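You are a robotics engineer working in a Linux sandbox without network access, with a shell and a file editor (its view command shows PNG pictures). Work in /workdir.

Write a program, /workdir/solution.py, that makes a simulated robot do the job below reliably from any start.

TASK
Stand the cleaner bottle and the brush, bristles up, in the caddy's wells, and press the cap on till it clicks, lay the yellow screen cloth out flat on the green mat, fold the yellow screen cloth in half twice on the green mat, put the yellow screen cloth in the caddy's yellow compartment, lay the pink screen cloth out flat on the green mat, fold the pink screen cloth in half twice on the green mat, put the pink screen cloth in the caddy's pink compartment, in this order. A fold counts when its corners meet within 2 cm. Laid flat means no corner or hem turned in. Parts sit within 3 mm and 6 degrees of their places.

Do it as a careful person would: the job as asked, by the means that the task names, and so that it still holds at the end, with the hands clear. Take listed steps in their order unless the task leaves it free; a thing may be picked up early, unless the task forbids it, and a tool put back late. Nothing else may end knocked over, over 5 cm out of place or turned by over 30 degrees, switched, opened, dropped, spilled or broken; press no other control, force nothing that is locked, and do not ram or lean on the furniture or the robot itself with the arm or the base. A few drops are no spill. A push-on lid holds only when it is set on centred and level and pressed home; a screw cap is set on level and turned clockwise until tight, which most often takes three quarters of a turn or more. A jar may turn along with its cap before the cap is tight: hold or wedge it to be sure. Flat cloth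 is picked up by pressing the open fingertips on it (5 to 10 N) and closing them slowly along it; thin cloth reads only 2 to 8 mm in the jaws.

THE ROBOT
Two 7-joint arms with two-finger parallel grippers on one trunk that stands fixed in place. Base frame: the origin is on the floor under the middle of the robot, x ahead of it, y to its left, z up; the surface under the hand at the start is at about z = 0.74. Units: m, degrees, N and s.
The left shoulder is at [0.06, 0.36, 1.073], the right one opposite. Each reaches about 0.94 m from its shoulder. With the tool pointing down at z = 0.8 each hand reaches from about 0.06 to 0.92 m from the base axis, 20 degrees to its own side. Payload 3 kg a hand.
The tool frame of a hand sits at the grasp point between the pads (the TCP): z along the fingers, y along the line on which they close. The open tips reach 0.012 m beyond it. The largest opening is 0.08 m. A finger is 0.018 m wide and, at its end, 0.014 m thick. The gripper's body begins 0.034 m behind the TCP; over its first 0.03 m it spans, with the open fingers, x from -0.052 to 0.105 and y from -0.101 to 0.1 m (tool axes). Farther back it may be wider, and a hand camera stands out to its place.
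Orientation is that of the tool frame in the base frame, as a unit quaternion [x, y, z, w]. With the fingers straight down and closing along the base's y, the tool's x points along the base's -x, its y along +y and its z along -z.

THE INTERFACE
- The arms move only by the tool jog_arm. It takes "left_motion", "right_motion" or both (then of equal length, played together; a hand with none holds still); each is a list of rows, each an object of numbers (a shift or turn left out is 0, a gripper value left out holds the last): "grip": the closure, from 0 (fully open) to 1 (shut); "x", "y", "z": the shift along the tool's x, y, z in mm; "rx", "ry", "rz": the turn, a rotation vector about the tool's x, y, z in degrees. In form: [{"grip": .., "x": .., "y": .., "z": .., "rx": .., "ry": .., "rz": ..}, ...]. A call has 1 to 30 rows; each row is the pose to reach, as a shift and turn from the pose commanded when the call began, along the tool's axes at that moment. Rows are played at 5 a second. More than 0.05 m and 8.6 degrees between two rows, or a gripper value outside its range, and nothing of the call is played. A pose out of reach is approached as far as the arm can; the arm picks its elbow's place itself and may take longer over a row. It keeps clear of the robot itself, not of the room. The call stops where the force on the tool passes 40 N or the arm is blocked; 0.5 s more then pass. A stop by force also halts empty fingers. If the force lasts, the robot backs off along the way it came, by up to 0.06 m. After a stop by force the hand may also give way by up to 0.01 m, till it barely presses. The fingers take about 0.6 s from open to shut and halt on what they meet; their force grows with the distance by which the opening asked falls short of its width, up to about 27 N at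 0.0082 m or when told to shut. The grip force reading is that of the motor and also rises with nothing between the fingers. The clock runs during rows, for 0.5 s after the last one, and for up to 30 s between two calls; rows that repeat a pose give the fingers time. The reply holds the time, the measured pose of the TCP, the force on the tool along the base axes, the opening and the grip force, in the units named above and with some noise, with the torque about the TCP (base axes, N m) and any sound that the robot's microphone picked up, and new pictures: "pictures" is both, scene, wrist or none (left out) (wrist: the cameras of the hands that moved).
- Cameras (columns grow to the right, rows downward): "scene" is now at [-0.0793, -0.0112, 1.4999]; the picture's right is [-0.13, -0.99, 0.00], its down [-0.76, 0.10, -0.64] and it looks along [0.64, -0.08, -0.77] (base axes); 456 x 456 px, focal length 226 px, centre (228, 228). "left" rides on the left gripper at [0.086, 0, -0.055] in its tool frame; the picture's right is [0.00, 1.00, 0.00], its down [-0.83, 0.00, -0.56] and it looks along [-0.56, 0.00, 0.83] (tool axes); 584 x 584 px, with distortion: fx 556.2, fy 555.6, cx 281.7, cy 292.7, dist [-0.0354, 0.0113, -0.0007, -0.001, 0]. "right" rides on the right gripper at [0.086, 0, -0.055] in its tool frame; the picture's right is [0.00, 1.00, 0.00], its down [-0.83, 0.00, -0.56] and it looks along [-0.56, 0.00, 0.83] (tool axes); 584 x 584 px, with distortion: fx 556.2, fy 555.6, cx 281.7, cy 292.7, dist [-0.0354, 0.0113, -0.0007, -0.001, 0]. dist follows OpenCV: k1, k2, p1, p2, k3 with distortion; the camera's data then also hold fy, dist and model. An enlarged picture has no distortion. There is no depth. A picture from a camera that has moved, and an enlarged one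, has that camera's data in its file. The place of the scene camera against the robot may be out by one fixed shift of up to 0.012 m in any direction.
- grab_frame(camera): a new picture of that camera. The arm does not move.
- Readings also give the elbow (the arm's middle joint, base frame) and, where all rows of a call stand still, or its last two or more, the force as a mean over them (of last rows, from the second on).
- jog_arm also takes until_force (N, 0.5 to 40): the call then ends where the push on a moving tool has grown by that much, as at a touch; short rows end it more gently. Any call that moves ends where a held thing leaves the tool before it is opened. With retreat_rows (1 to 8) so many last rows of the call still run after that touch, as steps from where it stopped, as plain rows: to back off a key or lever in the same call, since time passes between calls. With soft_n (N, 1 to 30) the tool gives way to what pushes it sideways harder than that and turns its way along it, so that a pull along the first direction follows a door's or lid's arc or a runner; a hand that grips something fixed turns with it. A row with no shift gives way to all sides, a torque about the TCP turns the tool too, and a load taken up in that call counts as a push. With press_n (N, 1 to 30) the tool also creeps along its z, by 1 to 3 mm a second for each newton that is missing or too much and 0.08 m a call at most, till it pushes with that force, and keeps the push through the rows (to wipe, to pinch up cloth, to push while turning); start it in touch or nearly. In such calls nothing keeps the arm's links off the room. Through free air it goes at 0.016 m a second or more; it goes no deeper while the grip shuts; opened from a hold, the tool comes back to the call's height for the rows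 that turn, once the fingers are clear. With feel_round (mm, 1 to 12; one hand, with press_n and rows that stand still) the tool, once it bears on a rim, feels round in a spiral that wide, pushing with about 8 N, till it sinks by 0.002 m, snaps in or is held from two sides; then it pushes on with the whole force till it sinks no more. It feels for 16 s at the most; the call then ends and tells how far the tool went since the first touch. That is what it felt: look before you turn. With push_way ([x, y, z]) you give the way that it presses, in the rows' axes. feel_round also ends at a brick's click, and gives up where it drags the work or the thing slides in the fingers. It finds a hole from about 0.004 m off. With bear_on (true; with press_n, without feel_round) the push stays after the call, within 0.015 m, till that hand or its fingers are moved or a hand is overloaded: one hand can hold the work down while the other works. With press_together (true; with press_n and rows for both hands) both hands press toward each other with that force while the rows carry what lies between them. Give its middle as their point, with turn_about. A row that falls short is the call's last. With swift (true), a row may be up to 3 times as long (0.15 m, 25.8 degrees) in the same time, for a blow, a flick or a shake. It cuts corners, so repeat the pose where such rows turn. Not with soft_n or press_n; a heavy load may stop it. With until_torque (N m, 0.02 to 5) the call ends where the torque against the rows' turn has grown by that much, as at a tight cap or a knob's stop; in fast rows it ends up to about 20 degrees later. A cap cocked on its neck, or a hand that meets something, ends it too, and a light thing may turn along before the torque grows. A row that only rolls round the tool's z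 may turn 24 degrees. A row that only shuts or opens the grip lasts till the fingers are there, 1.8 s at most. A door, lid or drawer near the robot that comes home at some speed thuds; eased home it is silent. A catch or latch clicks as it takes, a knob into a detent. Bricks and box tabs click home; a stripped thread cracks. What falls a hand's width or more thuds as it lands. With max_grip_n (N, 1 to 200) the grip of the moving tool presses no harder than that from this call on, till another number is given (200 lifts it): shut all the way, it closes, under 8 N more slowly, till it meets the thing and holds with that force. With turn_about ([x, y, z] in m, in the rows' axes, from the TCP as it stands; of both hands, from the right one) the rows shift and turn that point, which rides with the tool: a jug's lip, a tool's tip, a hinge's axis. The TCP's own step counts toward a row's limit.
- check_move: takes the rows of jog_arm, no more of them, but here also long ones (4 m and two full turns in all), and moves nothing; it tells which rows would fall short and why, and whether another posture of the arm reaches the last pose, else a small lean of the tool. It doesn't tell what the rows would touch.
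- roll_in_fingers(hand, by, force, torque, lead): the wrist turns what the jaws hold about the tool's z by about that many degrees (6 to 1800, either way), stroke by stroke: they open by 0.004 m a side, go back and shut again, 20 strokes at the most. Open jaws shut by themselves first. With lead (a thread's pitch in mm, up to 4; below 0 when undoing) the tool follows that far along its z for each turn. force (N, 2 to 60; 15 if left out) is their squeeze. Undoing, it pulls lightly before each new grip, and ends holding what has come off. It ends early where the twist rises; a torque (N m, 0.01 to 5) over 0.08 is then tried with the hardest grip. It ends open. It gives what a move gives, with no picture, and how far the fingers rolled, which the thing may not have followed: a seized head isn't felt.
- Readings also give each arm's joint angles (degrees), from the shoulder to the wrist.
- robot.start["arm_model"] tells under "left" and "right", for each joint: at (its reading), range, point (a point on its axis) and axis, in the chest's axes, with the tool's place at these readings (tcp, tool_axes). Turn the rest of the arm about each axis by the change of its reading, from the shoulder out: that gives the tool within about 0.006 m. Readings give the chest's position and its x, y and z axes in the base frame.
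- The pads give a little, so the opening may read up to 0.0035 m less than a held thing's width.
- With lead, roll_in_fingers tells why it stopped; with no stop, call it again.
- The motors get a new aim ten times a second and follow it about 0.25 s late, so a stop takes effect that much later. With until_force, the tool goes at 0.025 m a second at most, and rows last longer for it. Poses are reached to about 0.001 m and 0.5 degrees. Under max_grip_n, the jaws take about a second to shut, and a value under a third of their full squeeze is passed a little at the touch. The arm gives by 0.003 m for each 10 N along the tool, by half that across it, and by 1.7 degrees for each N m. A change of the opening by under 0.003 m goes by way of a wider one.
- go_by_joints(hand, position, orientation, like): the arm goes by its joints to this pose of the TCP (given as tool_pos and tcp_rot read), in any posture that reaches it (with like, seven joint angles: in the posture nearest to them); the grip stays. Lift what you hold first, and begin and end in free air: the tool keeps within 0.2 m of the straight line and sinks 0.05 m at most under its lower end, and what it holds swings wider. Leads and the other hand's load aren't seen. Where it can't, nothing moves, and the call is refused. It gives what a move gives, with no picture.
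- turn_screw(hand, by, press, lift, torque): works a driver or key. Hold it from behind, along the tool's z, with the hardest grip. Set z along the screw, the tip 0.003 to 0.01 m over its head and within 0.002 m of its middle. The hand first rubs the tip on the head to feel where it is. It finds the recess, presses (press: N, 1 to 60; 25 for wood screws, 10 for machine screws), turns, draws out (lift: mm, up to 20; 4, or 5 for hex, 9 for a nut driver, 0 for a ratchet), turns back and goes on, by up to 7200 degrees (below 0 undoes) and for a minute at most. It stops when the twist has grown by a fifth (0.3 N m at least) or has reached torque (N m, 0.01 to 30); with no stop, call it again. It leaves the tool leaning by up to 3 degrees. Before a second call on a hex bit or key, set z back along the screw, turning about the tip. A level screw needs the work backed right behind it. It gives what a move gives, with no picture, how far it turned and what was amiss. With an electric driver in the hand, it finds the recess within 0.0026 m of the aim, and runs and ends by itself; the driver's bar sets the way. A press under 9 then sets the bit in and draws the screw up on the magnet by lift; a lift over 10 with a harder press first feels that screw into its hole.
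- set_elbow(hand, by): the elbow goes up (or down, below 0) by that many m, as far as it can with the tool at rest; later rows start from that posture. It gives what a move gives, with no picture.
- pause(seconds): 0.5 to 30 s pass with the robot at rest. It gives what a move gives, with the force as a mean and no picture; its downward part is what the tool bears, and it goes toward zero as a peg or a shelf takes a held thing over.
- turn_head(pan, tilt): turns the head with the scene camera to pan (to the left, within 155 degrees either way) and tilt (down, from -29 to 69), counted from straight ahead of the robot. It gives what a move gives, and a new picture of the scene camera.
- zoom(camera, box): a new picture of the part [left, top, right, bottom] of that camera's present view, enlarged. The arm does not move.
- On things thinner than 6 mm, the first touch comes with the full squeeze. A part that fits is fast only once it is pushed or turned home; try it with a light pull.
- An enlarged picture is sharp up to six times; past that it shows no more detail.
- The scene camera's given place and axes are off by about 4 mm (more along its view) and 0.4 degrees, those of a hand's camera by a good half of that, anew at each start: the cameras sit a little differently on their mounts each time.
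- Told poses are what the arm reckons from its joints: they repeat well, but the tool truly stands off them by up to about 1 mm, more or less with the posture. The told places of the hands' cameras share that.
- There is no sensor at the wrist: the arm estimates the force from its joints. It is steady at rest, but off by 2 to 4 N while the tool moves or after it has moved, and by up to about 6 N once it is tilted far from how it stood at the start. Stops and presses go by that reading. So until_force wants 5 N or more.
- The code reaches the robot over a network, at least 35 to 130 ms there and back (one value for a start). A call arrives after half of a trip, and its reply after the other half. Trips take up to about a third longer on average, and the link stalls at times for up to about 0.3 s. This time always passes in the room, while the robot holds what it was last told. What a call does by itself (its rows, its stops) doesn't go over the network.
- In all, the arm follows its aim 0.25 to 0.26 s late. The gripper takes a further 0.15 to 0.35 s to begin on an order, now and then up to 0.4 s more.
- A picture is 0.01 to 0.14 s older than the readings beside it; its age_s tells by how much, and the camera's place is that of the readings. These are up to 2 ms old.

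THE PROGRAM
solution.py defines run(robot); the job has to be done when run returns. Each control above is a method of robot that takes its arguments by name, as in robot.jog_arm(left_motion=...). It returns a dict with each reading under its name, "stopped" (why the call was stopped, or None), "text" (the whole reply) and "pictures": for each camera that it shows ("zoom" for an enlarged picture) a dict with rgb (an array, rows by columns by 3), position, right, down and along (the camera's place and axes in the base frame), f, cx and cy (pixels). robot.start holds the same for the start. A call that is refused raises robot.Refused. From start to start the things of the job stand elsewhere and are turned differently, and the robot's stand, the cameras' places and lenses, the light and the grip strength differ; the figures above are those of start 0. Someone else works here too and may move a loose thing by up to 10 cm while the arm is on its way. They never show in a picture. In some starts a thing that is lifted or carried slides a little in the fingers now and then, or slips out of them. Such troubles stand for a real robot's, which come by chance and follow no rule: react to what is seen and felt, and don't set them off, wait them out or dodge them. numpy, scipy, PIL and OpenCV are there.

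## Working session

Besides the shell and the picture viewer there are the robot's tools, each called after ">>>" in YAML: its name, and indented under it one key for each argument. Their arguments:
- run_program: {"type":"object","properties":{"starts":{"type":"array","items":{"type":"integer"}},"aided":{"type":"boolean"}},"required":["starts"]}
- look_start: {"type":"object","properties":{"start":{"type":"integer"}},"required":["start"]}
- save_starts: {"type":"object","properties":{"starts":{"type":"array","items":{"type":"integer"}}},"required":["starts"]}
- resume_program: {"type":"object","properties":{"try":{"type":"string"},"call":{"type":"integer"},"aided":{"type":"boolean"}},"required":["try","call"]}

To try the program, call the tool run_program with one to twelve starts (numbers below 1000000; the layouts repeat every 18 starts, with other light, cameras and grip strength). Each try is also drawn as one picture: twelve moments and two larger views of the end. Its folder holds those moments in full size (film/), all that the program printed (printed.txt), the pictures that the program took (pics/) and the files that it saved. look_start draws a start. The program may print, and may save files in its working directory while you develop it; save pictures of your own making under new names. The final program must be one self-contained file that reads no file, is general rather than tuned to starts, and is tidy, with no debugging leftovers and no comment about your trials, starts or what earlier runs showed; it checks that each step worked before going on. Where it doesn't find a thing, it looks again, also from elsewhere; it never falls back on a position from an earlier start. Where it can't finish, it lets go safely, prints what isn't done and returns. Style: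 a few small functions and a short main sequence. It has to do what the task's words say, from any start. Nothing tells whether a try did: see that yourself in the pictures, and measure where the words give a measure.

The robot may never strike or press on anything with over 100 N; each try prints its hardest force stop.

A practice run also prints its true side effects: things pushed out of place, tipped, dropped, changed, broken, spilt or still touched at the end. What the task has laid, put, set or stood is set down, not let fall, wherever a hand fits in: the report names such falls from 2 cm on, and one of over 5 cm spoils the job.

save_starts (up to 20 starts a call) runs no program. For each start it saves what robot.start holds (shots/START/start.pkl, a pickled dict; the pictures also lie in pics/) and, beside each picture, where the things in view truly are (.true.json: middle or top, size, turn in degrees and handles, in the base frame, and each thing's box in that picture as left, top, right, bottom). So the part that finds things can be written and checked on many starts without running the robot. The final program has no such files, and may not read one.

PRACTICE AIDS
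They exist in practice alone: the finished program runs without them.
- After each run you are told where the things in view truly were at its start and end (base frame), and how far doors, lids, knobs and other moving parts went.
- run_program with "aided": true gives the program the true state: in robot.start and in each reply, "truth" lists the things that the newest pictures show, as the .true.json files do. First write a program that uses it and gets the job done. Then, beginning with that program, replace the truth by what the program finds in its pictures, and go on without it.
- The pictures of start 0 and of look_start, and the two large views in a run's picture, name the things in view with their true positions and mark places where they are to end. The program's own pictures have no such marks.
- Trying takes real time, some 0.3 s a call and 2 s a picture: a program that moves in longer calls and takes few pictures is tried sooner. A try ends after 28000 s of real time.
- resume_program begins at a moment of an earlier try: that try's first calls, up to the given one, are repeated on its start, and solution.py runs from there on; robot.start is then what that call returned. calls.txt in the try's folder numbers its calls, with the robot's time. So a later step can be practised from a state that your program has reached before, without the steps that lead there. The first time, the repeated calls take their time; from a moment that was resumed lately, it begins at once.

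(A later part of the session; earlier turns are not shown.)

```bash
cd /workdir; python3 -c "
import cv2, numpy as np
for c in ('left','right'):
    ims=[]
    for i in range(18):
        im=cv2.imread(f'shots/{i}/pics/000_{c}.png')
        im=cv2.resize(im,(320,320),interpolation=cv2.INTER_AREA)
        cv2.putText(im,str(i),(5,25),0,1,(0,255,255),2)
        ims.append(im)
    cv2.imwrite(f'view/w_{c}.png',np.vstack([np.hstack(ims[k:k+6]) for k in (0,6,12)]))
import json
for i in range(18):
    t=json.load(open(f'shots/{i}/pics/000_scene.true.json'))['things']
    m=[a for a in t if a['name']=='green mat'][0]['top']
    for a in t:
        if 'pink screen' in a['name'] or (i<2 and 'yellow screen' in a['name']): print(i,a['name'][:4],np.round(np.array(a['own_corners'])-m,3).tolist())
"
```

```text
0 yell [[-0.179, 0.364, 0.001], [-0.13, 0.439, 0.001], [-0.073, 0.533, 0.001], [-0.036, 0.46, 0.013]]
0 pink [[0.097, 0.397, 0.032], [0.101, 0.525, 0.001], [0.131, 0.57, 0.014], [0.249, 0.402, 0.014]]
1 yell [[-0.179, 0.364, 0.001], [-0.13, 0.439, 0.001], [-0.073, 0.533, 0.001], [-0.036, 0.46, 0.013]]
1 pink [[0.096, 0.382, 0.037], [0.097, 0.488, 0.001], [0.136, 0.566, 0.025], [0.224, 0.362, 0.019]]
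2 pink [[0.076, 0.342, 0.025], [0.114, 0.451, 0.001], [0.142, 0.516, 0.003], [0.227, 0.324, 0.001]]
3 pink [[0.027, 0.38, 0.001], [0.063, 0.488, 0.002], [0.075, 0.528, 0.029], [0.192, 0.353, 0.027]]
4 pink [[0.027, 0.38, 0.001], [0.063, 0.488, 0.002], [0.075, 0.528, 0.029], [0.192, 0.353, 0.027]]
5 pink [[0.027, 0.38, 0.001], [0.063, 0.488, 0.002], [0.075, 0.528, 0.029], [0.192, 0.353, 0.027]]
6 pink [[0.08, 0.421, 0.035], [0.079, 0.527, 0.001], [0.122, 0.581, 0.028], [0.228, 0.393, 0.012]]
7 pink [[0.126, 0.352, 0.002], [0.108, 0.515, 0.001], [0.136, 0.541, 0.002], [0.259, 0.464, 0.001]]
8 pink [[0.027, 0.38, 0.001], [0.063, 0.488, 0.002], [0.075, 0.529, 0.029], [0.192, 0.353, 0.027]]
9 pink [[0.027, 0.38, 0.001], [0.063, 0.488, 0.002], [0.075, 0.529, 0.029], [0.191, 0.353, 0.027]]
10 pink [[0.071, 0.392, 0.009], [0.106, 0.524, 0.001], [0.131, 0.573, 0.003], [0.261, 0.416, 0.001]]
11 pink [[0.127, 0.366, 0.036], [0.12, 0.509, 0.001], [0.166, 0.563, 0.029], [0.246, 0.394, 0.001]]
12 pink [[0.027, 0.38, 0.001], [0.063, 0.488, 0.002], [0.075, 0.528, 0.029], [0.192, 0.353, 0.027]]
13 pink [[0.027, 0.38, 0.001], [0.063, 0.488, 0.002], [0.075, 0.528, 0.029], [0.192, 0.353, 0.027]]
14 pink [[0.103, 0.412, 0.029], [0.166, 0.515, 0.001], [0.197, 0.56, 0.014], [0.297, 0.317, 0.001]]
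15 pink [[0.08, 0.409, 0.035], [0.091, 0.539, 0.001], [0.121, 0.582, 0.003], [0.213, 0.404, 0.025]]
16 pink [[0.095, 0.386, 0.042], [0.084, 0.494, 0.021], [0.107, 0.543, 0.001], [0.223, 0.371, 0.018]]
17 pink [[0.08, 0.382, 0.037], [0.129, 0.501, 0.001], [0.183, 0.541, 0.004], [0.22, 0.329, 0.001]]
```

View /workdir/view/w_left.png

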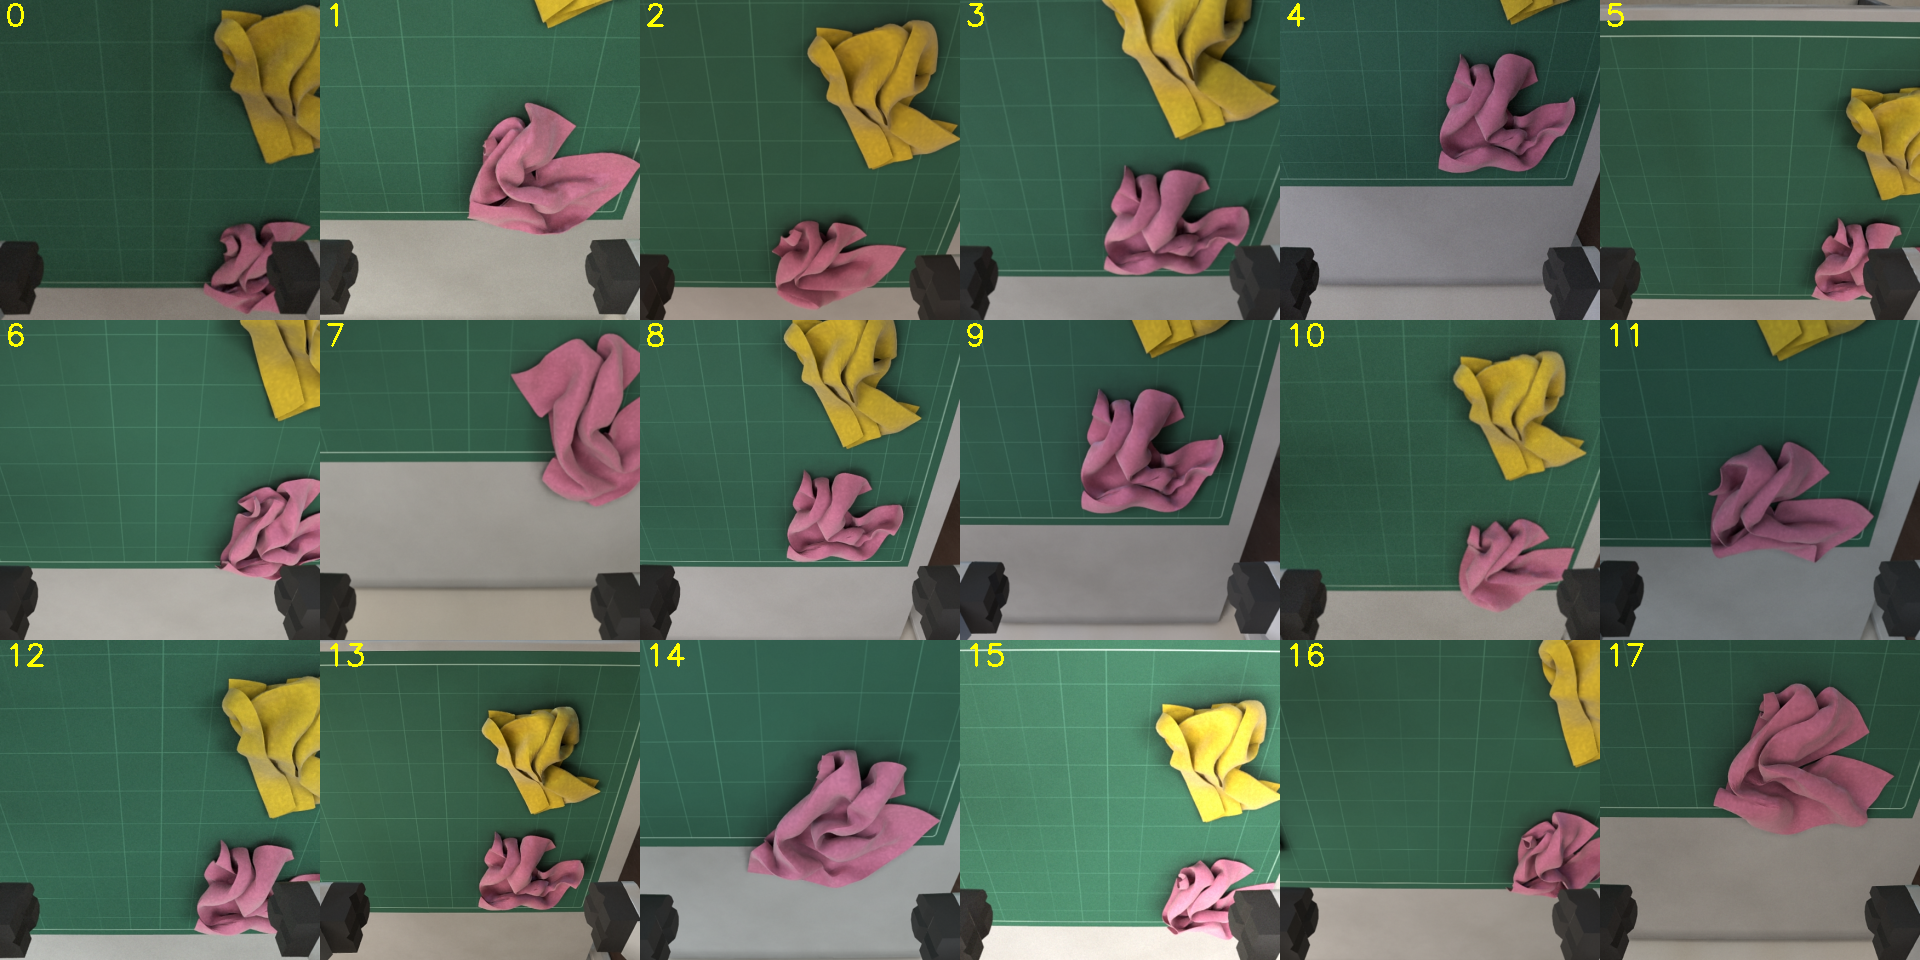

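View /workdir/view/w_right.png

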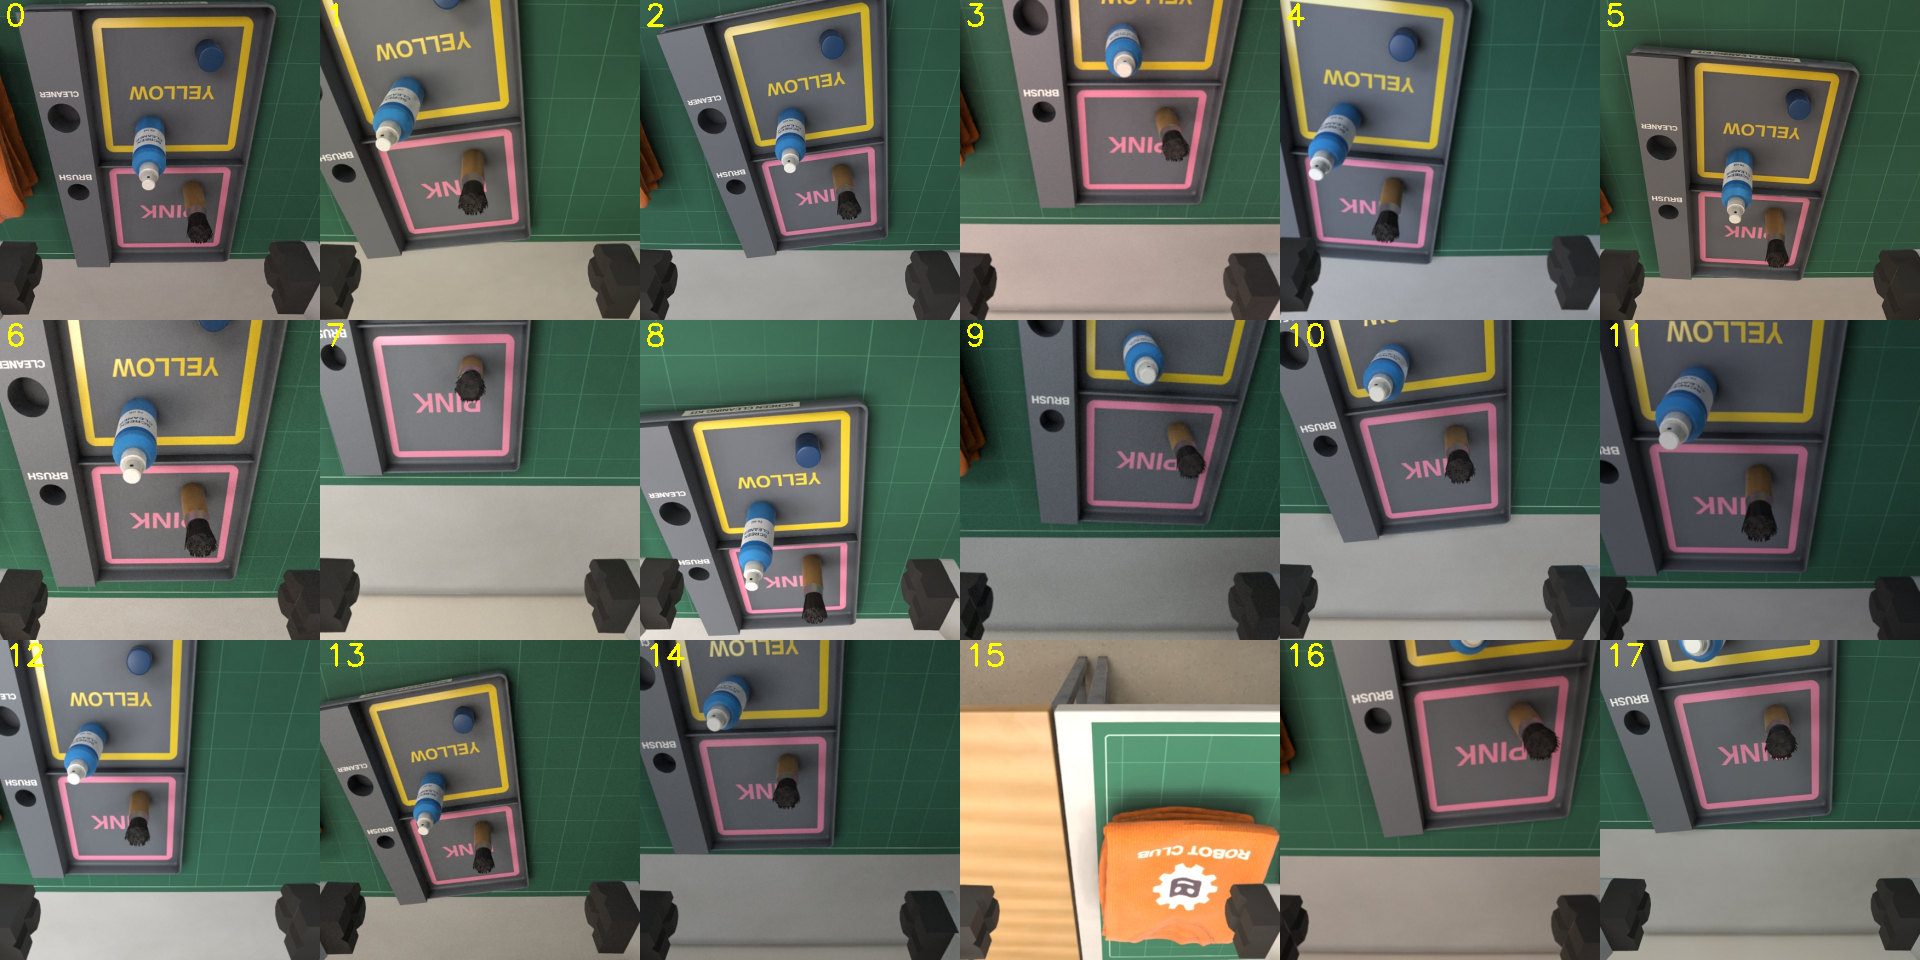

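```bash
mkdir -p /workdir/dev && cd /workdir/dev && cat > lib0.py <<'EOF'
import numpy as np
import cv2
from scipy.spatial.transform import Rotation as Rot

DOWN = Rot.from_quat([0, 1, 0, 0])

def down(yaw=0.0, pitch=0.0):
    """Fingers down, turned by yaw about the vertical; pitch > 0 leans the tips away from the camera side."""
    return Rot.from_euler('z', yaw, degrees=True) * Rot.from_euler('y', -pitch, degrees=True) * DOWN

class Rig:
    def __init__(self, robot):
        self.robot = robot
        self.s = robot.start
    def keep(self, r):
        if 'left_tool_pos' in r: self.s = r
        return r
    def pos(self, h): return np.array(self.s[h + '_tool_pos'], float)
    def rot(self, h): return Rot.from_quat(self.s[h + '_tcp_rot'])
    def width(self, h): return self.s[h + '_width']
    def force(self, h): return np.array(self.s[h + '_ft_force'], float)
    def rows(self, h, poses):
        p0, inv = self.pos(h), self.rot(h).inv()
        out = []
        for p, r, g in poses:
            d = inv.apply(p - p0) * 1000
            w = (inv * r).as_rotvec(degrees=True)
            row = dict(zip(('x', 'y', 'z', 'rx', 'ry', 'rz'), map(float, (*d, *w))))
            if g is not None: row['grip'] = float(g)
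            out.append(row)
        return out
    def play(self, paths, **opt):
        n = len(next(iter(paths.values())))
        for i in range(0, n, 30):
            kw = {h + '_motion': self.rows(h, p[i:i + 30]) for h, p in paths.items()}
            o = dict(opt)
            if i + 30 < n: o.pop('pictures', None)
            r = self.keep(self.robot.jog_arm(**kw, **o))
            if r['stopped']:
                print('stopped:', r['stopped'])
                break
        return r
    def go(self, goals, step=0.04, turn=7.5, **opt):
        """goals: hand -> list of (pos, rot, grip); all the same length"""
        cur = {h: (self.pos(h), self.rot(h)) for h in goals}
        paths = {h: [] for h in goals}
        for k in range(len(next(iter(goals.values())))):
            seg = {}
            n = 1
            for h, g in goals.items():
                p, r, grip = g[k]
                p = cur[h][0] if p is None else np.array(p, float)
                r = cur[h][1] if r is None else r
                w = (cur[h][1].inv() * r).as_rotvec()
                seg[h] = (p, r, grip, w)
                n = max(n, int(np.ceil(np.linalg.norm(p - cur[h][0]) / step)), int(np.ceil(np.degrees(np.linalg.norm(w)) / turn)))
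            for h, (p, r, grip, w) in seg.items():
                for i in range(1, n + 1):
                    t = i / n
                    paths[h].append((cur[h][0] + t * (p - cur[h][0]), cur[h][1] * Rot.from_rotvec(t * w), grip))
                cur[h] = (p, r)
        return self.play(paths, **opt)
    def to(self, h, p=None, r=None, grip=None, **opt):
        return self.go({h: [(p, r, grip)]}, **opt)
    def jog(self, h, rows, **opt):
        return self.keep(self.robot.jog_arm(**{h + '_motion': rows}, **opt))

def cam_pose(cam_pos, rot):
    return np.array(cam_pos) - rot.apply([0.086, 0, -0.055])

def project(pic, pts):
    pts = np.atleast_2d(pts) - pic['position']
    c = pts @ np.array([pic['right'], pic['down'], pic['along']]).T
    x, y = c[:, 0] / c[:, 2], c[:, 1] / c[:, 2]
    if pic.get('dist') is not None:
        k1, k2, p1, p2, k3 = pic['dist']
        r2 = x * x + y * y
        k = 1 + r2 * (k1 + r2 * (k2 + r2 * k3))
        x, y = x * k + 2 * p1 * x * y + p2 * (r2 + 2 * x * x), y * k + p1 * (r2 + 2 * y * y) + 2 * p2 * x * y
    return np.c_[pic['f'] * x + pic['cx'], pic.get('fy', pic['f']) * y + pic['cy']]

def zoom_at(rig, p, half):
    sc = rig.robot.start['pictures'].get('scene') if not hasattr(rig, 'scene') else rig.scene
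    if sc is None:
        sc = rig.scene = rig.robot.grab_frame(camera='scene')['pictures']['scene']
    u = project(sc, p)[0]
    h = half * sc['f'] / np.linalg.norm(np.array(p) - sc['position'])
    return rig.robot.zoom(camera='scene', box=[int(max(0,u[0] - h)), int(max(0,u[1] - h)), int(min(456,u[0] + h)), int(min(456,u[1] + h))])

def truth(r, name):
    t = r.get('truth')
    if isinstance(t, dict):
        t = t.get('things', t)
    for a in t or []:
        if a['name'] == name: return a
EOF
cat > e1.py <<'EOF'
def run(robot):
    import time
    rig = Rig(robot)
    print(type(robot.start['truth']), str(robot.start['truth'])[:300])
    y = truth(robot.start, 'yellow screen cloth'); cad = truth(robot.start, 'cleaning caddy')
    print(y)
    c = np.array(y['centre']); cc = np.array(cad['centre'])
    R = down(0, -34)
    t0=time.time()
    r = rig.go({'left': [(cam_pose(c + [0, 0, 0.36], R), R, 0)], 'right': [(cam_pose(cc + [-0.14, 0, 0.42], down(0,-15)), down(0,-15), 0)]}, pictures='both')
    print(r['text'], time.time()-t0)
    r = robot.zoom(camera='left', box=[146, 146, 438, 438]); print(r['text'], r.keys(), {k:v for k,v in r['pictures']['zoom'].items() if k!='rgb'}, r['pictures']['zoom']['rgb'].shape)
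    r = zoom_at(rig, c, 0.18); print({k:v for k,v in r['pictures']['zoom'].items() if k!='rgb'}, r['pictures']['zoom']['rgb'].shape)
    # side look at the caddy things
    R = down(0, 20)
    rig.to('right', cam_pose(cc + [-0.36, 0.02, 0.2], R), R, pictures='wrist')
    rig.to('right', [0.4, -0.35, 1.1], down())
    # pinch a corner
    k = np.array(y['own_corners'][2]); d = (c - k)[:2]; d /= np.linalg.norm(d)
    p = k[:2] + 0.025 * d
    yaw = np.degrees(np.arctan2(d[1], d[0])); yaw = (yaw + 90) % 180 - 90
    print(k, yaw)
    rig.to('left', [*p, 0.84], down(yaw), 0.5, pictures='wrist')
    rig.to('left', [*p, 0.765], down(yaw))
    t0=time.time()
    r = rig.to('left', [*p, 0.74], down(yaw), until_force=6, step=0.005); print(r['text'], time.time()-t0)
    t0=time.time()
    r = rig.jog('left', [{'grip': g} for g in np.linspace(0.5, 1, 10)], press_n=7, pictures='wrist'); print(r['text'], time.time()-t0)
    t0=time.time()
    r = rig.to('left', [*p, 0.82], down(yaw), step=0.02, pictures='wrist'); print(r['text'], time.time()-t0)
    t0=time.time()
    r = rig.to('left', [0.5, 0.15, 1.22], down(0), pictures='both'); print(r['text'], time.time()-t0)
    print(truth(r, 'yellow screen cloth'))
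    r = robot.pause(seconds=3)
    r = zoom_at(rig, [0.5, 0.15, 1.0], 0.28)
    print(truth(r, 'yellow screen cloth'))
EOF
cat lib0.py e1.py > ../solution.py
```

```text
(no output)
```

>>> run_program:
  starts: [4]
  aided: true

```text
start 4: the program ran to its end; ended at 23 s after 13 calls; force stops 0; side effects: kit yellow is still touched; picture: runs/002_start4/film.png
truly, at the start (base frame, m): cleaning caddy middle [0.638, -0.298, 0.758], turned -96.0 degrees; screen cleaner bottle middle [0.588, -0.292, 0.803], turned -96.0 degrees; dusting brush middle [0.694, -0.244, 0.791], turned -96.0 degrees; bottle cap middle [0.501, -0.217, 0.76], turned 84.0 degrees; yellow screen cloth middle [0.489, 0.308, 0.758], its own corners [[0.429, 0.238, 0.741], [0.477, 0.314, 0.741], [0.534, 0.408, 0.741], [0.571, 0.335, 0.753]], 21% lying open; green mat top [0.607, -0.125, 0.74], turned -90.0 degrees; caddy's yellow compartment top [0.545, -0.26, 0.744], turned -96.0 degrees; pink screen cloth middle [0.725, 0.304, 0.761], its own corners [[0.634, 0.255, 0.741], [0.67, 0.363, 0.742], [0.682, 0.403, 0.769], [0.799, 0.228, 0.767]], 27% lying open; caddy's pink compartment top [0.737, -0.282, 0.744], turned -96.0 degrees
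truly, at the end (base frame, m): cleaning caddy middle [0.638, -0.298, 0.758], turned -96.0 degrees; screen cleaner bottle middle [0.588, -0.292, 0.803], turned -96.0 degrees; dusting brush middle [0.694, -0.244, 0.791], turned -96.0 degrees; bottle cap middle [0.501, -0.217, 0.76], turned 84.0 degrees; yellow screen cloth middle [0.472, 0.144, 1.047], its own corners [[0.44, 0.082, 0.862], [0.473, 0.17, 0.987], [0.516, 0.166, 1.206], [0.544, 0.146, 0.971]], 13% lying open; green mat top [0.607, -0.125, 0.74], turned -90.0 degrees; caddy's yellow compartment top [0.545, -0.26, 0.744], turned -96.0 degrees; pink screen cloth middle [0.725, 0.304, 0.761], its own corners [[0.634, 0.255, 0.741], [0.67, 0.363, 0.742], [0.682, 0.403, 0.769], [0.799, 0.228, 0.767]], 27% lying open; caddy's pink compartment top [0.737, -0.282, 0.744], turned -96.0 degrees; orange t-shirt middle [0.57, -0.597, 0.793], its own corners (two of the hem, then the upper outer ends) [[0.691, -0.576, 0.795], [0.687, -0.641, 0.79], [0.6, -0.668, 0.791], [0.605, -0.525, 0.793]], the middle of its top edge [0.696, -0.597, 0.789], 28% lying open
turn about the tool's z of: [320.0, -100.0]
chest position: [-0.0004, -0.0003, 1.0728]
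chest axes: [[1.0, 0.0, 0.0002], [0.0, 1.0, 0.0002], [-0.0002, -0.0002, 1.0]]
head pan, tilt: [-7.8, 46.3] 11.017379760742188
time: 16.7
left_tool_pos: [0.5222, 0.3853, 0.8152]
left_tcp_rot: [-0.544, 0.839, 0.002, -0.001]
left_ft_force: [0.9, -0.4, 0.1]
left_wrist_torque: [0.1, 0.1, 0.0]
left_width: 0.0033
left_finger_force: 10.0
left_joint angles: [5.6, 16.0, -7.7, 143.9, 5.6, 20.6, 58.8]
left_elbow: [0.226, 0.3552, 1.354]
right_tool_pos: [0.4004, -0.3498, 1.0995]
right_tcp_rot: [-0.001, 1.0, -0.001, 0.0]
right_ft_force: [0.5, -0.2, 1.1]
right_wrist_torque: [0.14, 0.03, 0.2]
right_width: 0.0799
right_finger_force: 0.1
right_joint angles: [-44.2, -50.5, 37.9, 148.8, 29.1, 76.7, -25.3]
right_elbow: [-0.05, -0.183, 1.3239]
left joints allow a turn about the tool's z of: [310.0, -100.0]
chest position: [-0.0001, -0.0001, 1.0728]
chest axes: [[1.0, 0.0, -0.0001], [0.0, 1.0, 0.0], [0.0001, 0.0, 1.0]]
head pan, tilt: [-7.8, 46.3] 7.411863088607788
time: 19.7
left_tool_pos: [0.5002, 0.1514, 1.2211]
left_tcp_rot: [0.0, 1.0, -0.001, 0.0]
left_ft_force: [0.8, -0.1, -1.2]
left_wrist_torque: [0.13, 0.1, 0.01]
left_width: 0.0033
left_finger_force: 10.4
left_joint angles: [21.3, -13.4, 3.6, 111.3, 0.9, 82.0, 24.6]
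left_elbow: [0.0639, 0.353, 1.3991]
right_tool_pos: [0.4004, -0.3497, 1.0996]
right_tcp_rot: [-0.001, 1.0, -0.001, 0.001]
right_ft_force: [0.7, -0.6, 0.2]
right_wrist_torque: [0.17, 0.16, 0.16]
right_width: 0.0799
right_finger_force: 0.2
right_joint angles: [-44.2, -50.5, 37.9, 148.8, 29.1, 76.7, -25.2]
right_elbow: [-0.0499, -0.182, 1.324]
left joints allow a turn about the tool's z of: [240.0, -90.0]
chest position: [-0.0001, -0.0, 1.0728]
chest axes: [[1.0, 0.0, -0.0001], [0.0, 1.0, -0.0001], [0.0001, 0.0001, 1.0]]
head pan, tilt: [-7.8, 46.4] 11.303043603897095
{'name': 'yellow screen cloth', 'centre': [0.471, 0.127, 1.049], 'corners': [[0.4, 0.166, 0.974], [0.45, 0.033, 0.903], [0.531, 0.11, 1.009], [0.515, 0.166, 1.206]], 'top_z': 1.225, 'own_corners': [[0.439, 0.046, 0.871], [0.473, 0.142, 0.988], [0.515, 0.166, 1.206], [0.524, 0.106, 0.975]], 'lies_open': 0.14}
{'name': 'yellow screen cloth', 'centre': [0.472, 0.144, 1.047], 'corners': [[0.401, 0.19, 0.976], [0.451, 0.065, 0.891], [0.547, 0.147, 0.988], [0.444, 0.213, 0.99]], 'top_z': 1.224, 'own_corners': [[0.439, 0.082, 0.862], [0.473, 0.17, 0.987], [0.516, 0.166, 1.206], [0.544, 0.146, 0.971]], 'lies_open': 0.13}
```

```bash
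cd /workdir; ls
```

```text
dev
pics
runs
shots
solution.py
start0
view
```

```bash
cd /workdir; ls -R runs | head -70; cat runs/002_start4/calls.txt; grep -v -E "^(right_|chest|head|left_elbow|left_joint|left joints)" runs/002_start4/printed.txt | cut -c1-700 | head -60
```

```text
runs:
002_start4

runs/002_start4:
calls.txt
film
film.png
pics
printed.txt
solution.py

runs/002_start4/film:
00_0s.png
01_0s.png
02_2s.png
03_2s.png
04_7s.png
05_7s.png
06_12s.png
07_12s.png
08_20s.png
09_20s.png
10_23s.png
11_23s.png

runs/002_start4/pics:
000_left.json
000_left.png
000_right.json
000_right.png
000_scene.json
000_scene.png
001_left.json
001_left.png
001_right.json
001_right.png
001_scene.json
001_scene.png
002_zoom.json
002_zoom.png
003_zoom.json
003_zoom.png
004_right.json
004_right.png
007_left.json
007_left.png
011_left.json
011_left.png
012_left.json
012_left.png
013_left.json
013_left.png
013_scene.json
013_scene.png
015_zoom.json
015_zoom.png
1 1.7 s jog_arm
2 1.8 s zoom
3 1.9 s zoom
4 5.5 s jog_arm
5 7.1 s jog_arm
6 9.6 s jog_arm
7 10.7 s jog_arm
8 12.2 s jog_arm
9 15.4 s jog_arm
10 16.7 s jog_arm
11 19.7 s jog_arm
12 23.3 s pause
13 23.3 s zoom
<class 'list'> [{'name': 'cleaning caddy', 'centre': [0.638, -0.298, 0.758], 'size': [0.255, 0.39, 0.036], 'yaw': -96.0, 'tilt': 0, 'foot_top_z': [0.74, 0.776]}, {'name': 'screen cleaner bottle', 'centre': [0.588, -0.292, 0.803], 'size': [0.036, 0.036, 0.118], 'yaw': -96.0, 'tilt': 0, 'foot_top_z': [0.744, 0.862]}
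{'name': 'yellow screen cloth', 'centre': [0.489, 0.308, 0.758], 'corners': [[0.422, 0.342, 0.745], [0.446, 0.229, 0.765], [0.598, 0.317, 0.741], [0.544, 0.408, 0.756]], 'top_z': 0.8, 'own_corners': [[0.429, 0.238, 0.741], [0.477, 0.314, 0.741], [0.534, 0.408, 0.741], [0.571, 0.335, 0.753]], 'lies_open': 0.21}
time: 1.7
left_tool_pos: [0.5295, 0.3081, 1.0243]
left_tcp_rot: [-0.002, 0.956, 0.001, -0.292]
left_ft_force: [1.0, -0.6, 0.2]
left_wrist_torque: [0.11, 0.17, -0.06]
left_width: 0.0799
left_finger_force: 0.1
right joints allow a turn about the tool's z of: [110.0, -210.0]
1.99 times; it has an f, cx and cy of its own dict_keys(['stopped', 'text', '1.99 times; it has an f, cx and cy of its own', 'truth', 'pictures']) {'position': array([0.4885, 0.308 , 1.1178]), 'right': array([-0.0033,  1.    ,  0.003 ]), 'down': array([1.    , 0.0033, 0.0048]), 'along': array([ 0.0048,  0.0031, -1.    ]), 'f': 1105.0, 'cx': 270.9, 'cy': 293.0, 'age_s': 0.029} (584, 584, 3)
{'position': array([-0.0757, -0.0122,  1.5055]), 'right': array([-1.360e-01, -9.907e-01, -1.000e-04]), 'down': array([-0.7167,  0.0984, -0.6903]), 'along': array([ 0.6839, -0.0938, -0.7235]), 'f': 1253.6, 'cx': 782.6, 'cy': 30.8, 'age_s': 0.037} (456, 456, 3)
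[0.534 0.408 0.741] 65.7722546820458
stopped: stopped in row 5 (left hand): the force on the tool changed by as much as was asked; the commanded pose now lies on the row's line, as far along as the tool got
time: 12.2
left_tool_pos: [0.525, 0.3848, 0.7545]
left_tcp_rot: [-0.542, 0.84, 0.0, 0.0]
left_ft_force: [-0.2, 0.8, 1.3]
left_wrist_torque: [-0.06, 0.0, 0.07]
left_width: 0.0399
left_finger_force: 0.2
stopped in row 5 (left hand): the force on the tool changed by as much as was asked; the commanded pose now lies on the row's line, as far along as the tool got 3.494076728820801
time: 15.4
left_tool_pos: [0.5254, 0.3846, 0.7594]
left_tcp_rot: [-0.544, 0.839, -0.001, 0.004]
left_ft_force: [1.3, -1.5, 12.3]
left_mean force: [0.48, -0.82, 8.65]
left_wrist_torque: [0.16, -0.06, 0.11]
left_width: 0.0083
left_finger_force: 30.3
time: 16.7
left_tool_pos: [0.5222, 0.3853, 0.8152]
left_tcp_rot: [-0.544, 0.839, 0.002, -0.001]
left_ft_force: [0.9, -0.4, 0.1]
left_wrist_torque: [0.1, 0.1, 0.0]
left_width: 0.0033
left_finger_force: 10.0
time: 19.7
left_tool_pos: [0.5002, 0.1514, 1.2211]
left_tcp_rot: [0.0, 1.0, -0.001, 0.0]
left_ft_force: [0.8, -0.1, -1.2]
left_wrist_torque: [0.13, 0.1, 0.01]
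left_width: 0.0033
left_finger_force: 10.4
{'name': 'yellow screen cloth', 'centre': [0.471, 0.127, 1.049], 'corners': [[0.4, 0.166, 0.974], [0.45, 0.033, 0.903], [0.531, 0.11, 1.009], [0.515, 0.166, 1.206]], 'top_z': 1.225, 'own_corners': [[0.439, 0.046, 0.871], [0.473, 0.142, 0.988], [0.515, 0.166, 1.206], [0.524, 0.106, 0.975]], 'lies_open': 0.14}
{'name': 'yellow screen cloth', 'centre': [0.472, 0.144, 1.047], 'corners': [[0.401, 0.19, 0.976], [0.451, 0.065, 0.891], [0.547, 0.147, 0.988], [0.444, 0.213, 0.99]], 'top_z': 1.224, 'own_corners': [[0.439, 0.082, 0.862], [0.473, 0.17, 0.987], [0.516, 0.166, 1.206], [0.544, 0.146, 0.971]], 'lies_open': 0.13}
```

```bash
cd /workdir; cat > dev/sheet.py <<'EOF'
import sys, cv2, numpy as np, glob, os
# usage: sheet.py out size cols files...
out, size, cols = sys.argv[1], int(sys.argv[2]), int(sys.argv[3])
ims = []
for f in sys.argv[4:]:
    im = cv2.imread(f)
    if im is None: continue
    s = size / max(im.shape[:2])
    im = cv2.resize(im, None, fx=s, fy=s, interpolation=cv2.INTER_AREA if s < 1 else cv2.INTER_CUBIC)
    t = np.zeros((size, size, 3), np.uint8); t[:im.shape[0], :im.shape[1]] = im[:size, :size]
    cv2.putText(t, os.path.basename(f)[:-4], (3, 14), 0, 0.5, (255, 255, 0), 1)
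    ims.append(t)
while len(ims) % cols: ims.append(np.zeros_like(ims[0]))
cv2.imwrite(out, np.vstack([np.hstack(ims[k:k + cols]) for k in range(0, len(ims), cols)]))
EOF
P=runs/002_start4/pics; python3 dev/sheet.py view/s.png 480 4 $P/001_left.png $P/003_zoom.png $P/001_right.png $P/004_right.png $P/007_left.png $P/011_left.png $P/013_left.png $P/015_zoom.png
```

```text
(no output)
```

View /workdir/view/s.png

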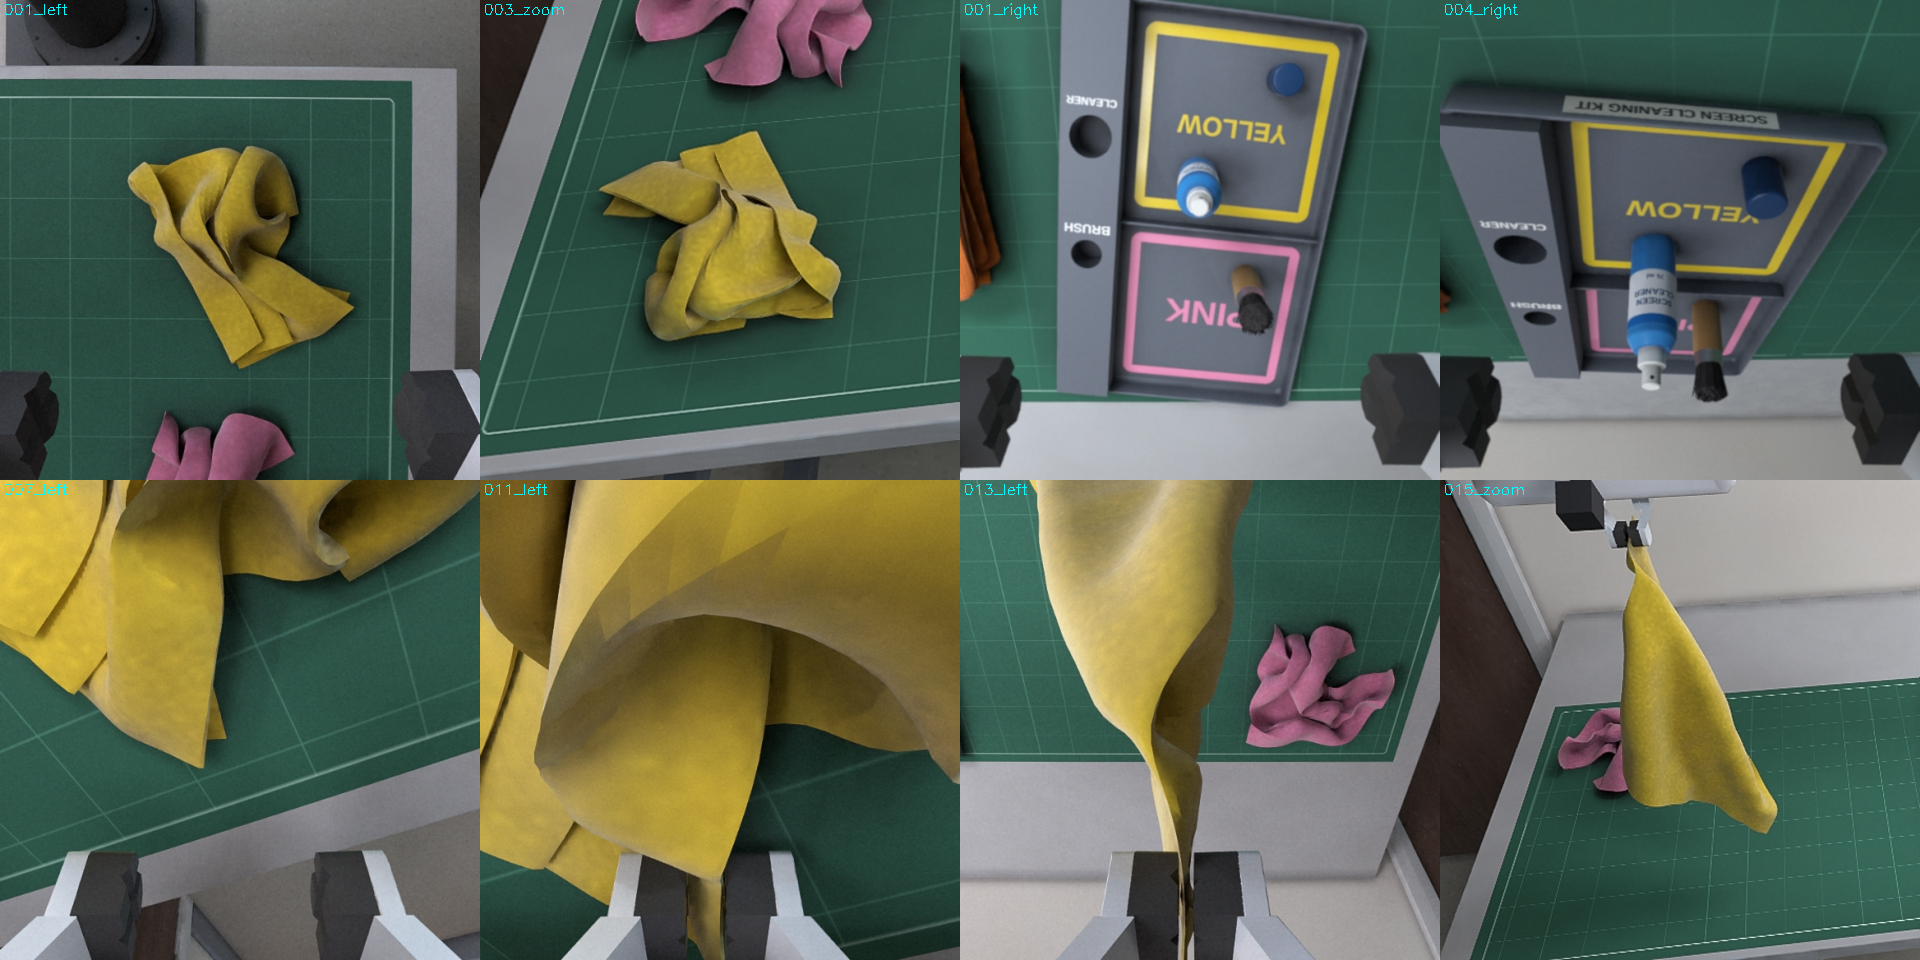

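```bash
cd /workdir/dev && cat >> lib0.py <<'EOF'

Z0 = 0.74
def brief(r, h):
    return f"t={r['time']} {h} pos={r[h+'_tool_pos']} F={r[h+'_ft_force']} w={r[h+'_width']} ff={r[h+'_finger_force']}"

def own(r, name):
    a = truth(r, name)
    if a is None: return None
    print('   truth', name[:4], a['own_corners'], 'open', a['lies_open'], 'top', a['top_z'], {k:v for k,v in a.items() if k not in ('name','centre','corners','own_corners','lies_open','top_z','box')})
    return np.array(a['own_corners'])

def wrapyaw(y, mid=0, per=180): return (y - mid + per / 2) % per - per / 2 + mid

def pinch(rig, spots, opening=0.04, press=7, hover=0.06, pictures=None):
    g0 = 1 - opening / 0.08
    rig.go({h: [([*p[:2], Z0 + hover + 0.012], down(yaw), g0), ([*p[:2], Z0 + 0.020], down(yaw), g0)] for h, (p, yaw) in spots.items()})
    rows = [{'grip': g0}] * 5 + [{'grip': g} for g in np.linspace(g0, 1, 7)[1:]] + [{'grip': 1}]
    kw = {'pictures': pictures} if pictures else {}
    r = rig.keep(rig.robot.jog_arm(**{h + '_motion': rows for h in spots}, press_n=press, **kw))
    for h in spots: print('pinch', brief(r, h), r['stopped'])
    return r

def top_view(c, height=0.46, pitch=-20, yaw=0):
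    R = down(yaw, pitch)
    along = R.apply([-0.56, 0, 0.83])
    cam = np.array([c[0], c[1], Z0]) - along * height / -along[2]
    return cam_pose(cam, R), R
EOF
cat > e2.py <<'EOF'
def run(robot):
    import time
    t0 = time.time()
    rig = Rig(robot)
    N = 'yellow screen cloth'
    y = truth(robot.start, N); mat = np.array(truth(robot.start, 'green mat')['top'])
    mx, my = mat[:2]
    c = np.array(y['centre'])
    k = np.array(y['own_corners'][2]); d = (c - k)[:2]; d /= np.linalg.norm(d)
    p = k[:2] + 0.025 * d
    yaw = wrapyaw(np.degrees(np.arctan2(d[1], d[0])))
    rig.go({'left': [([*p, 0.9], down(yaw), 0.5)], 'right': [([0.42, -0.4, 1.1], down(), 0.5)]})
    pinch(rig, {'left': (p, yaw)})
    X = mx - 0.11
    r = rig.go({'left': [([*p, 0.85], None, None), ([p[0] - 0.02, p[1] - 0.1, 1.13], down(yaw), None), ([X, my + 0.04, 1.16], down(90), None)]}, step=0.035)
    print(brief(r, 'left'))
    r = robot.pause(seconds=1.0)
    own(zoom_at(rig, [X, my + 0.04, 0.97], 0.27), N)
    path = [([X, my + 0.04, 1.11], None, None), ([X, my + 0.14, 1.0], None, None), ([X, my + 0.27, 0.85], None, None), ([X, my + 0.36, 0.78], None, None), ([X, my + 0.42, 0.765], None, None)]
    r = rig.go({'left': path}, step=0.03)
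    print(brief(r, 'left'))
    pv, Rv = top_view([X, my + 0.2])
    r = rig.to('right', pv, Rv, 0, pictures='wrist')
    print(brief(r, 'right'))
    K = own(r, N)
    zoom_at(rig, [X, my + 0.2, 0.74], 0.25)
    A = rig.pos('left')
    o = np.argsort(np.linalg.norm(K - A, axis=1))
    B = max(K[o[1]], K[o[2]], key=lambda q: q[2] - 0.02 * q[0])
    cen = np.array(truth(r, N)['centre'])
    u = (K[o[0]] - B)[:2]; u /= np.linalg.norm(u); v = (K[o[3]] - B)[:2]; v /= np.linalg.norm(v)
    d = u + v; d /= np.linalg.norm(d)
    p = B[:2] + 0.02 * d
    yaw = wrapyaw(np.degrees(np.arctan2(d[1], d[0])), -10)
    print('B', B, yaw)
    rig.to('right', [*p, 0.86], down(yaw), 0.5, pictures='wrist')
    pinch(rig, {'right': (p, yaw)})
    Y = my + 0.17
    def both(x, z, half, yl=45, yr=-45): 
        return {'left': [([x, Y + half, z], down(yl), None)], 'right': [([x, Y - half, z], down(yr), None)]}
    r = rig.go({h: [(rig.pos(h) + [0, 0, 0.12], None, None)] for h in ('left', 'right')})
    print(brief(r, 'left'), brief(r, 'right'))
    r = rig.go(both(mx + 0.06, 1.08, 0.11))
    print(brief(r, 'left'), brief(r, 'right'))
    robot.pause(seconds=1.0)
    own(zoom_at(rig, [mx + 0.06, Y, 0.95], 0.25), N)
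    g = {'left': [], 'right': []}
    for x, z in [(0.06, 1.02), (0.0, 0.93), (-0.08, 0.84), (-0.15, 0.78), (-0.2, 0.76)]:
        for h, v in both(mx + x, z, 0.11).items(): g[h] += v
    r = rig.go(g, step=0.03)
    print(brief(r, 'left'), brief(r, 'right'))
    own(zoom_at(rig, [mx - 0.08, Y, 0.74], 0.22), N)
    rig.go({h: [(None, None, 0.6)] * 3 + [(rig.pos(h) + [-0.01, 0, 0.08], None, 0.6)] for h in g}, step=0.02)
    pv, Rv = top_view([mx - 0.08, Y])
    r = rig.go({'left': [(pv, Rv, 0)], 'right': [([0.42, -0.4, 1.1], down(), 0.5)]}, pictures='wrist')
    own(r, N)
    print('wall', time.time() - t0, r['time'])
EOF
cat lib0.py e2.py > ../solution.py
```

```text
(no output)
```

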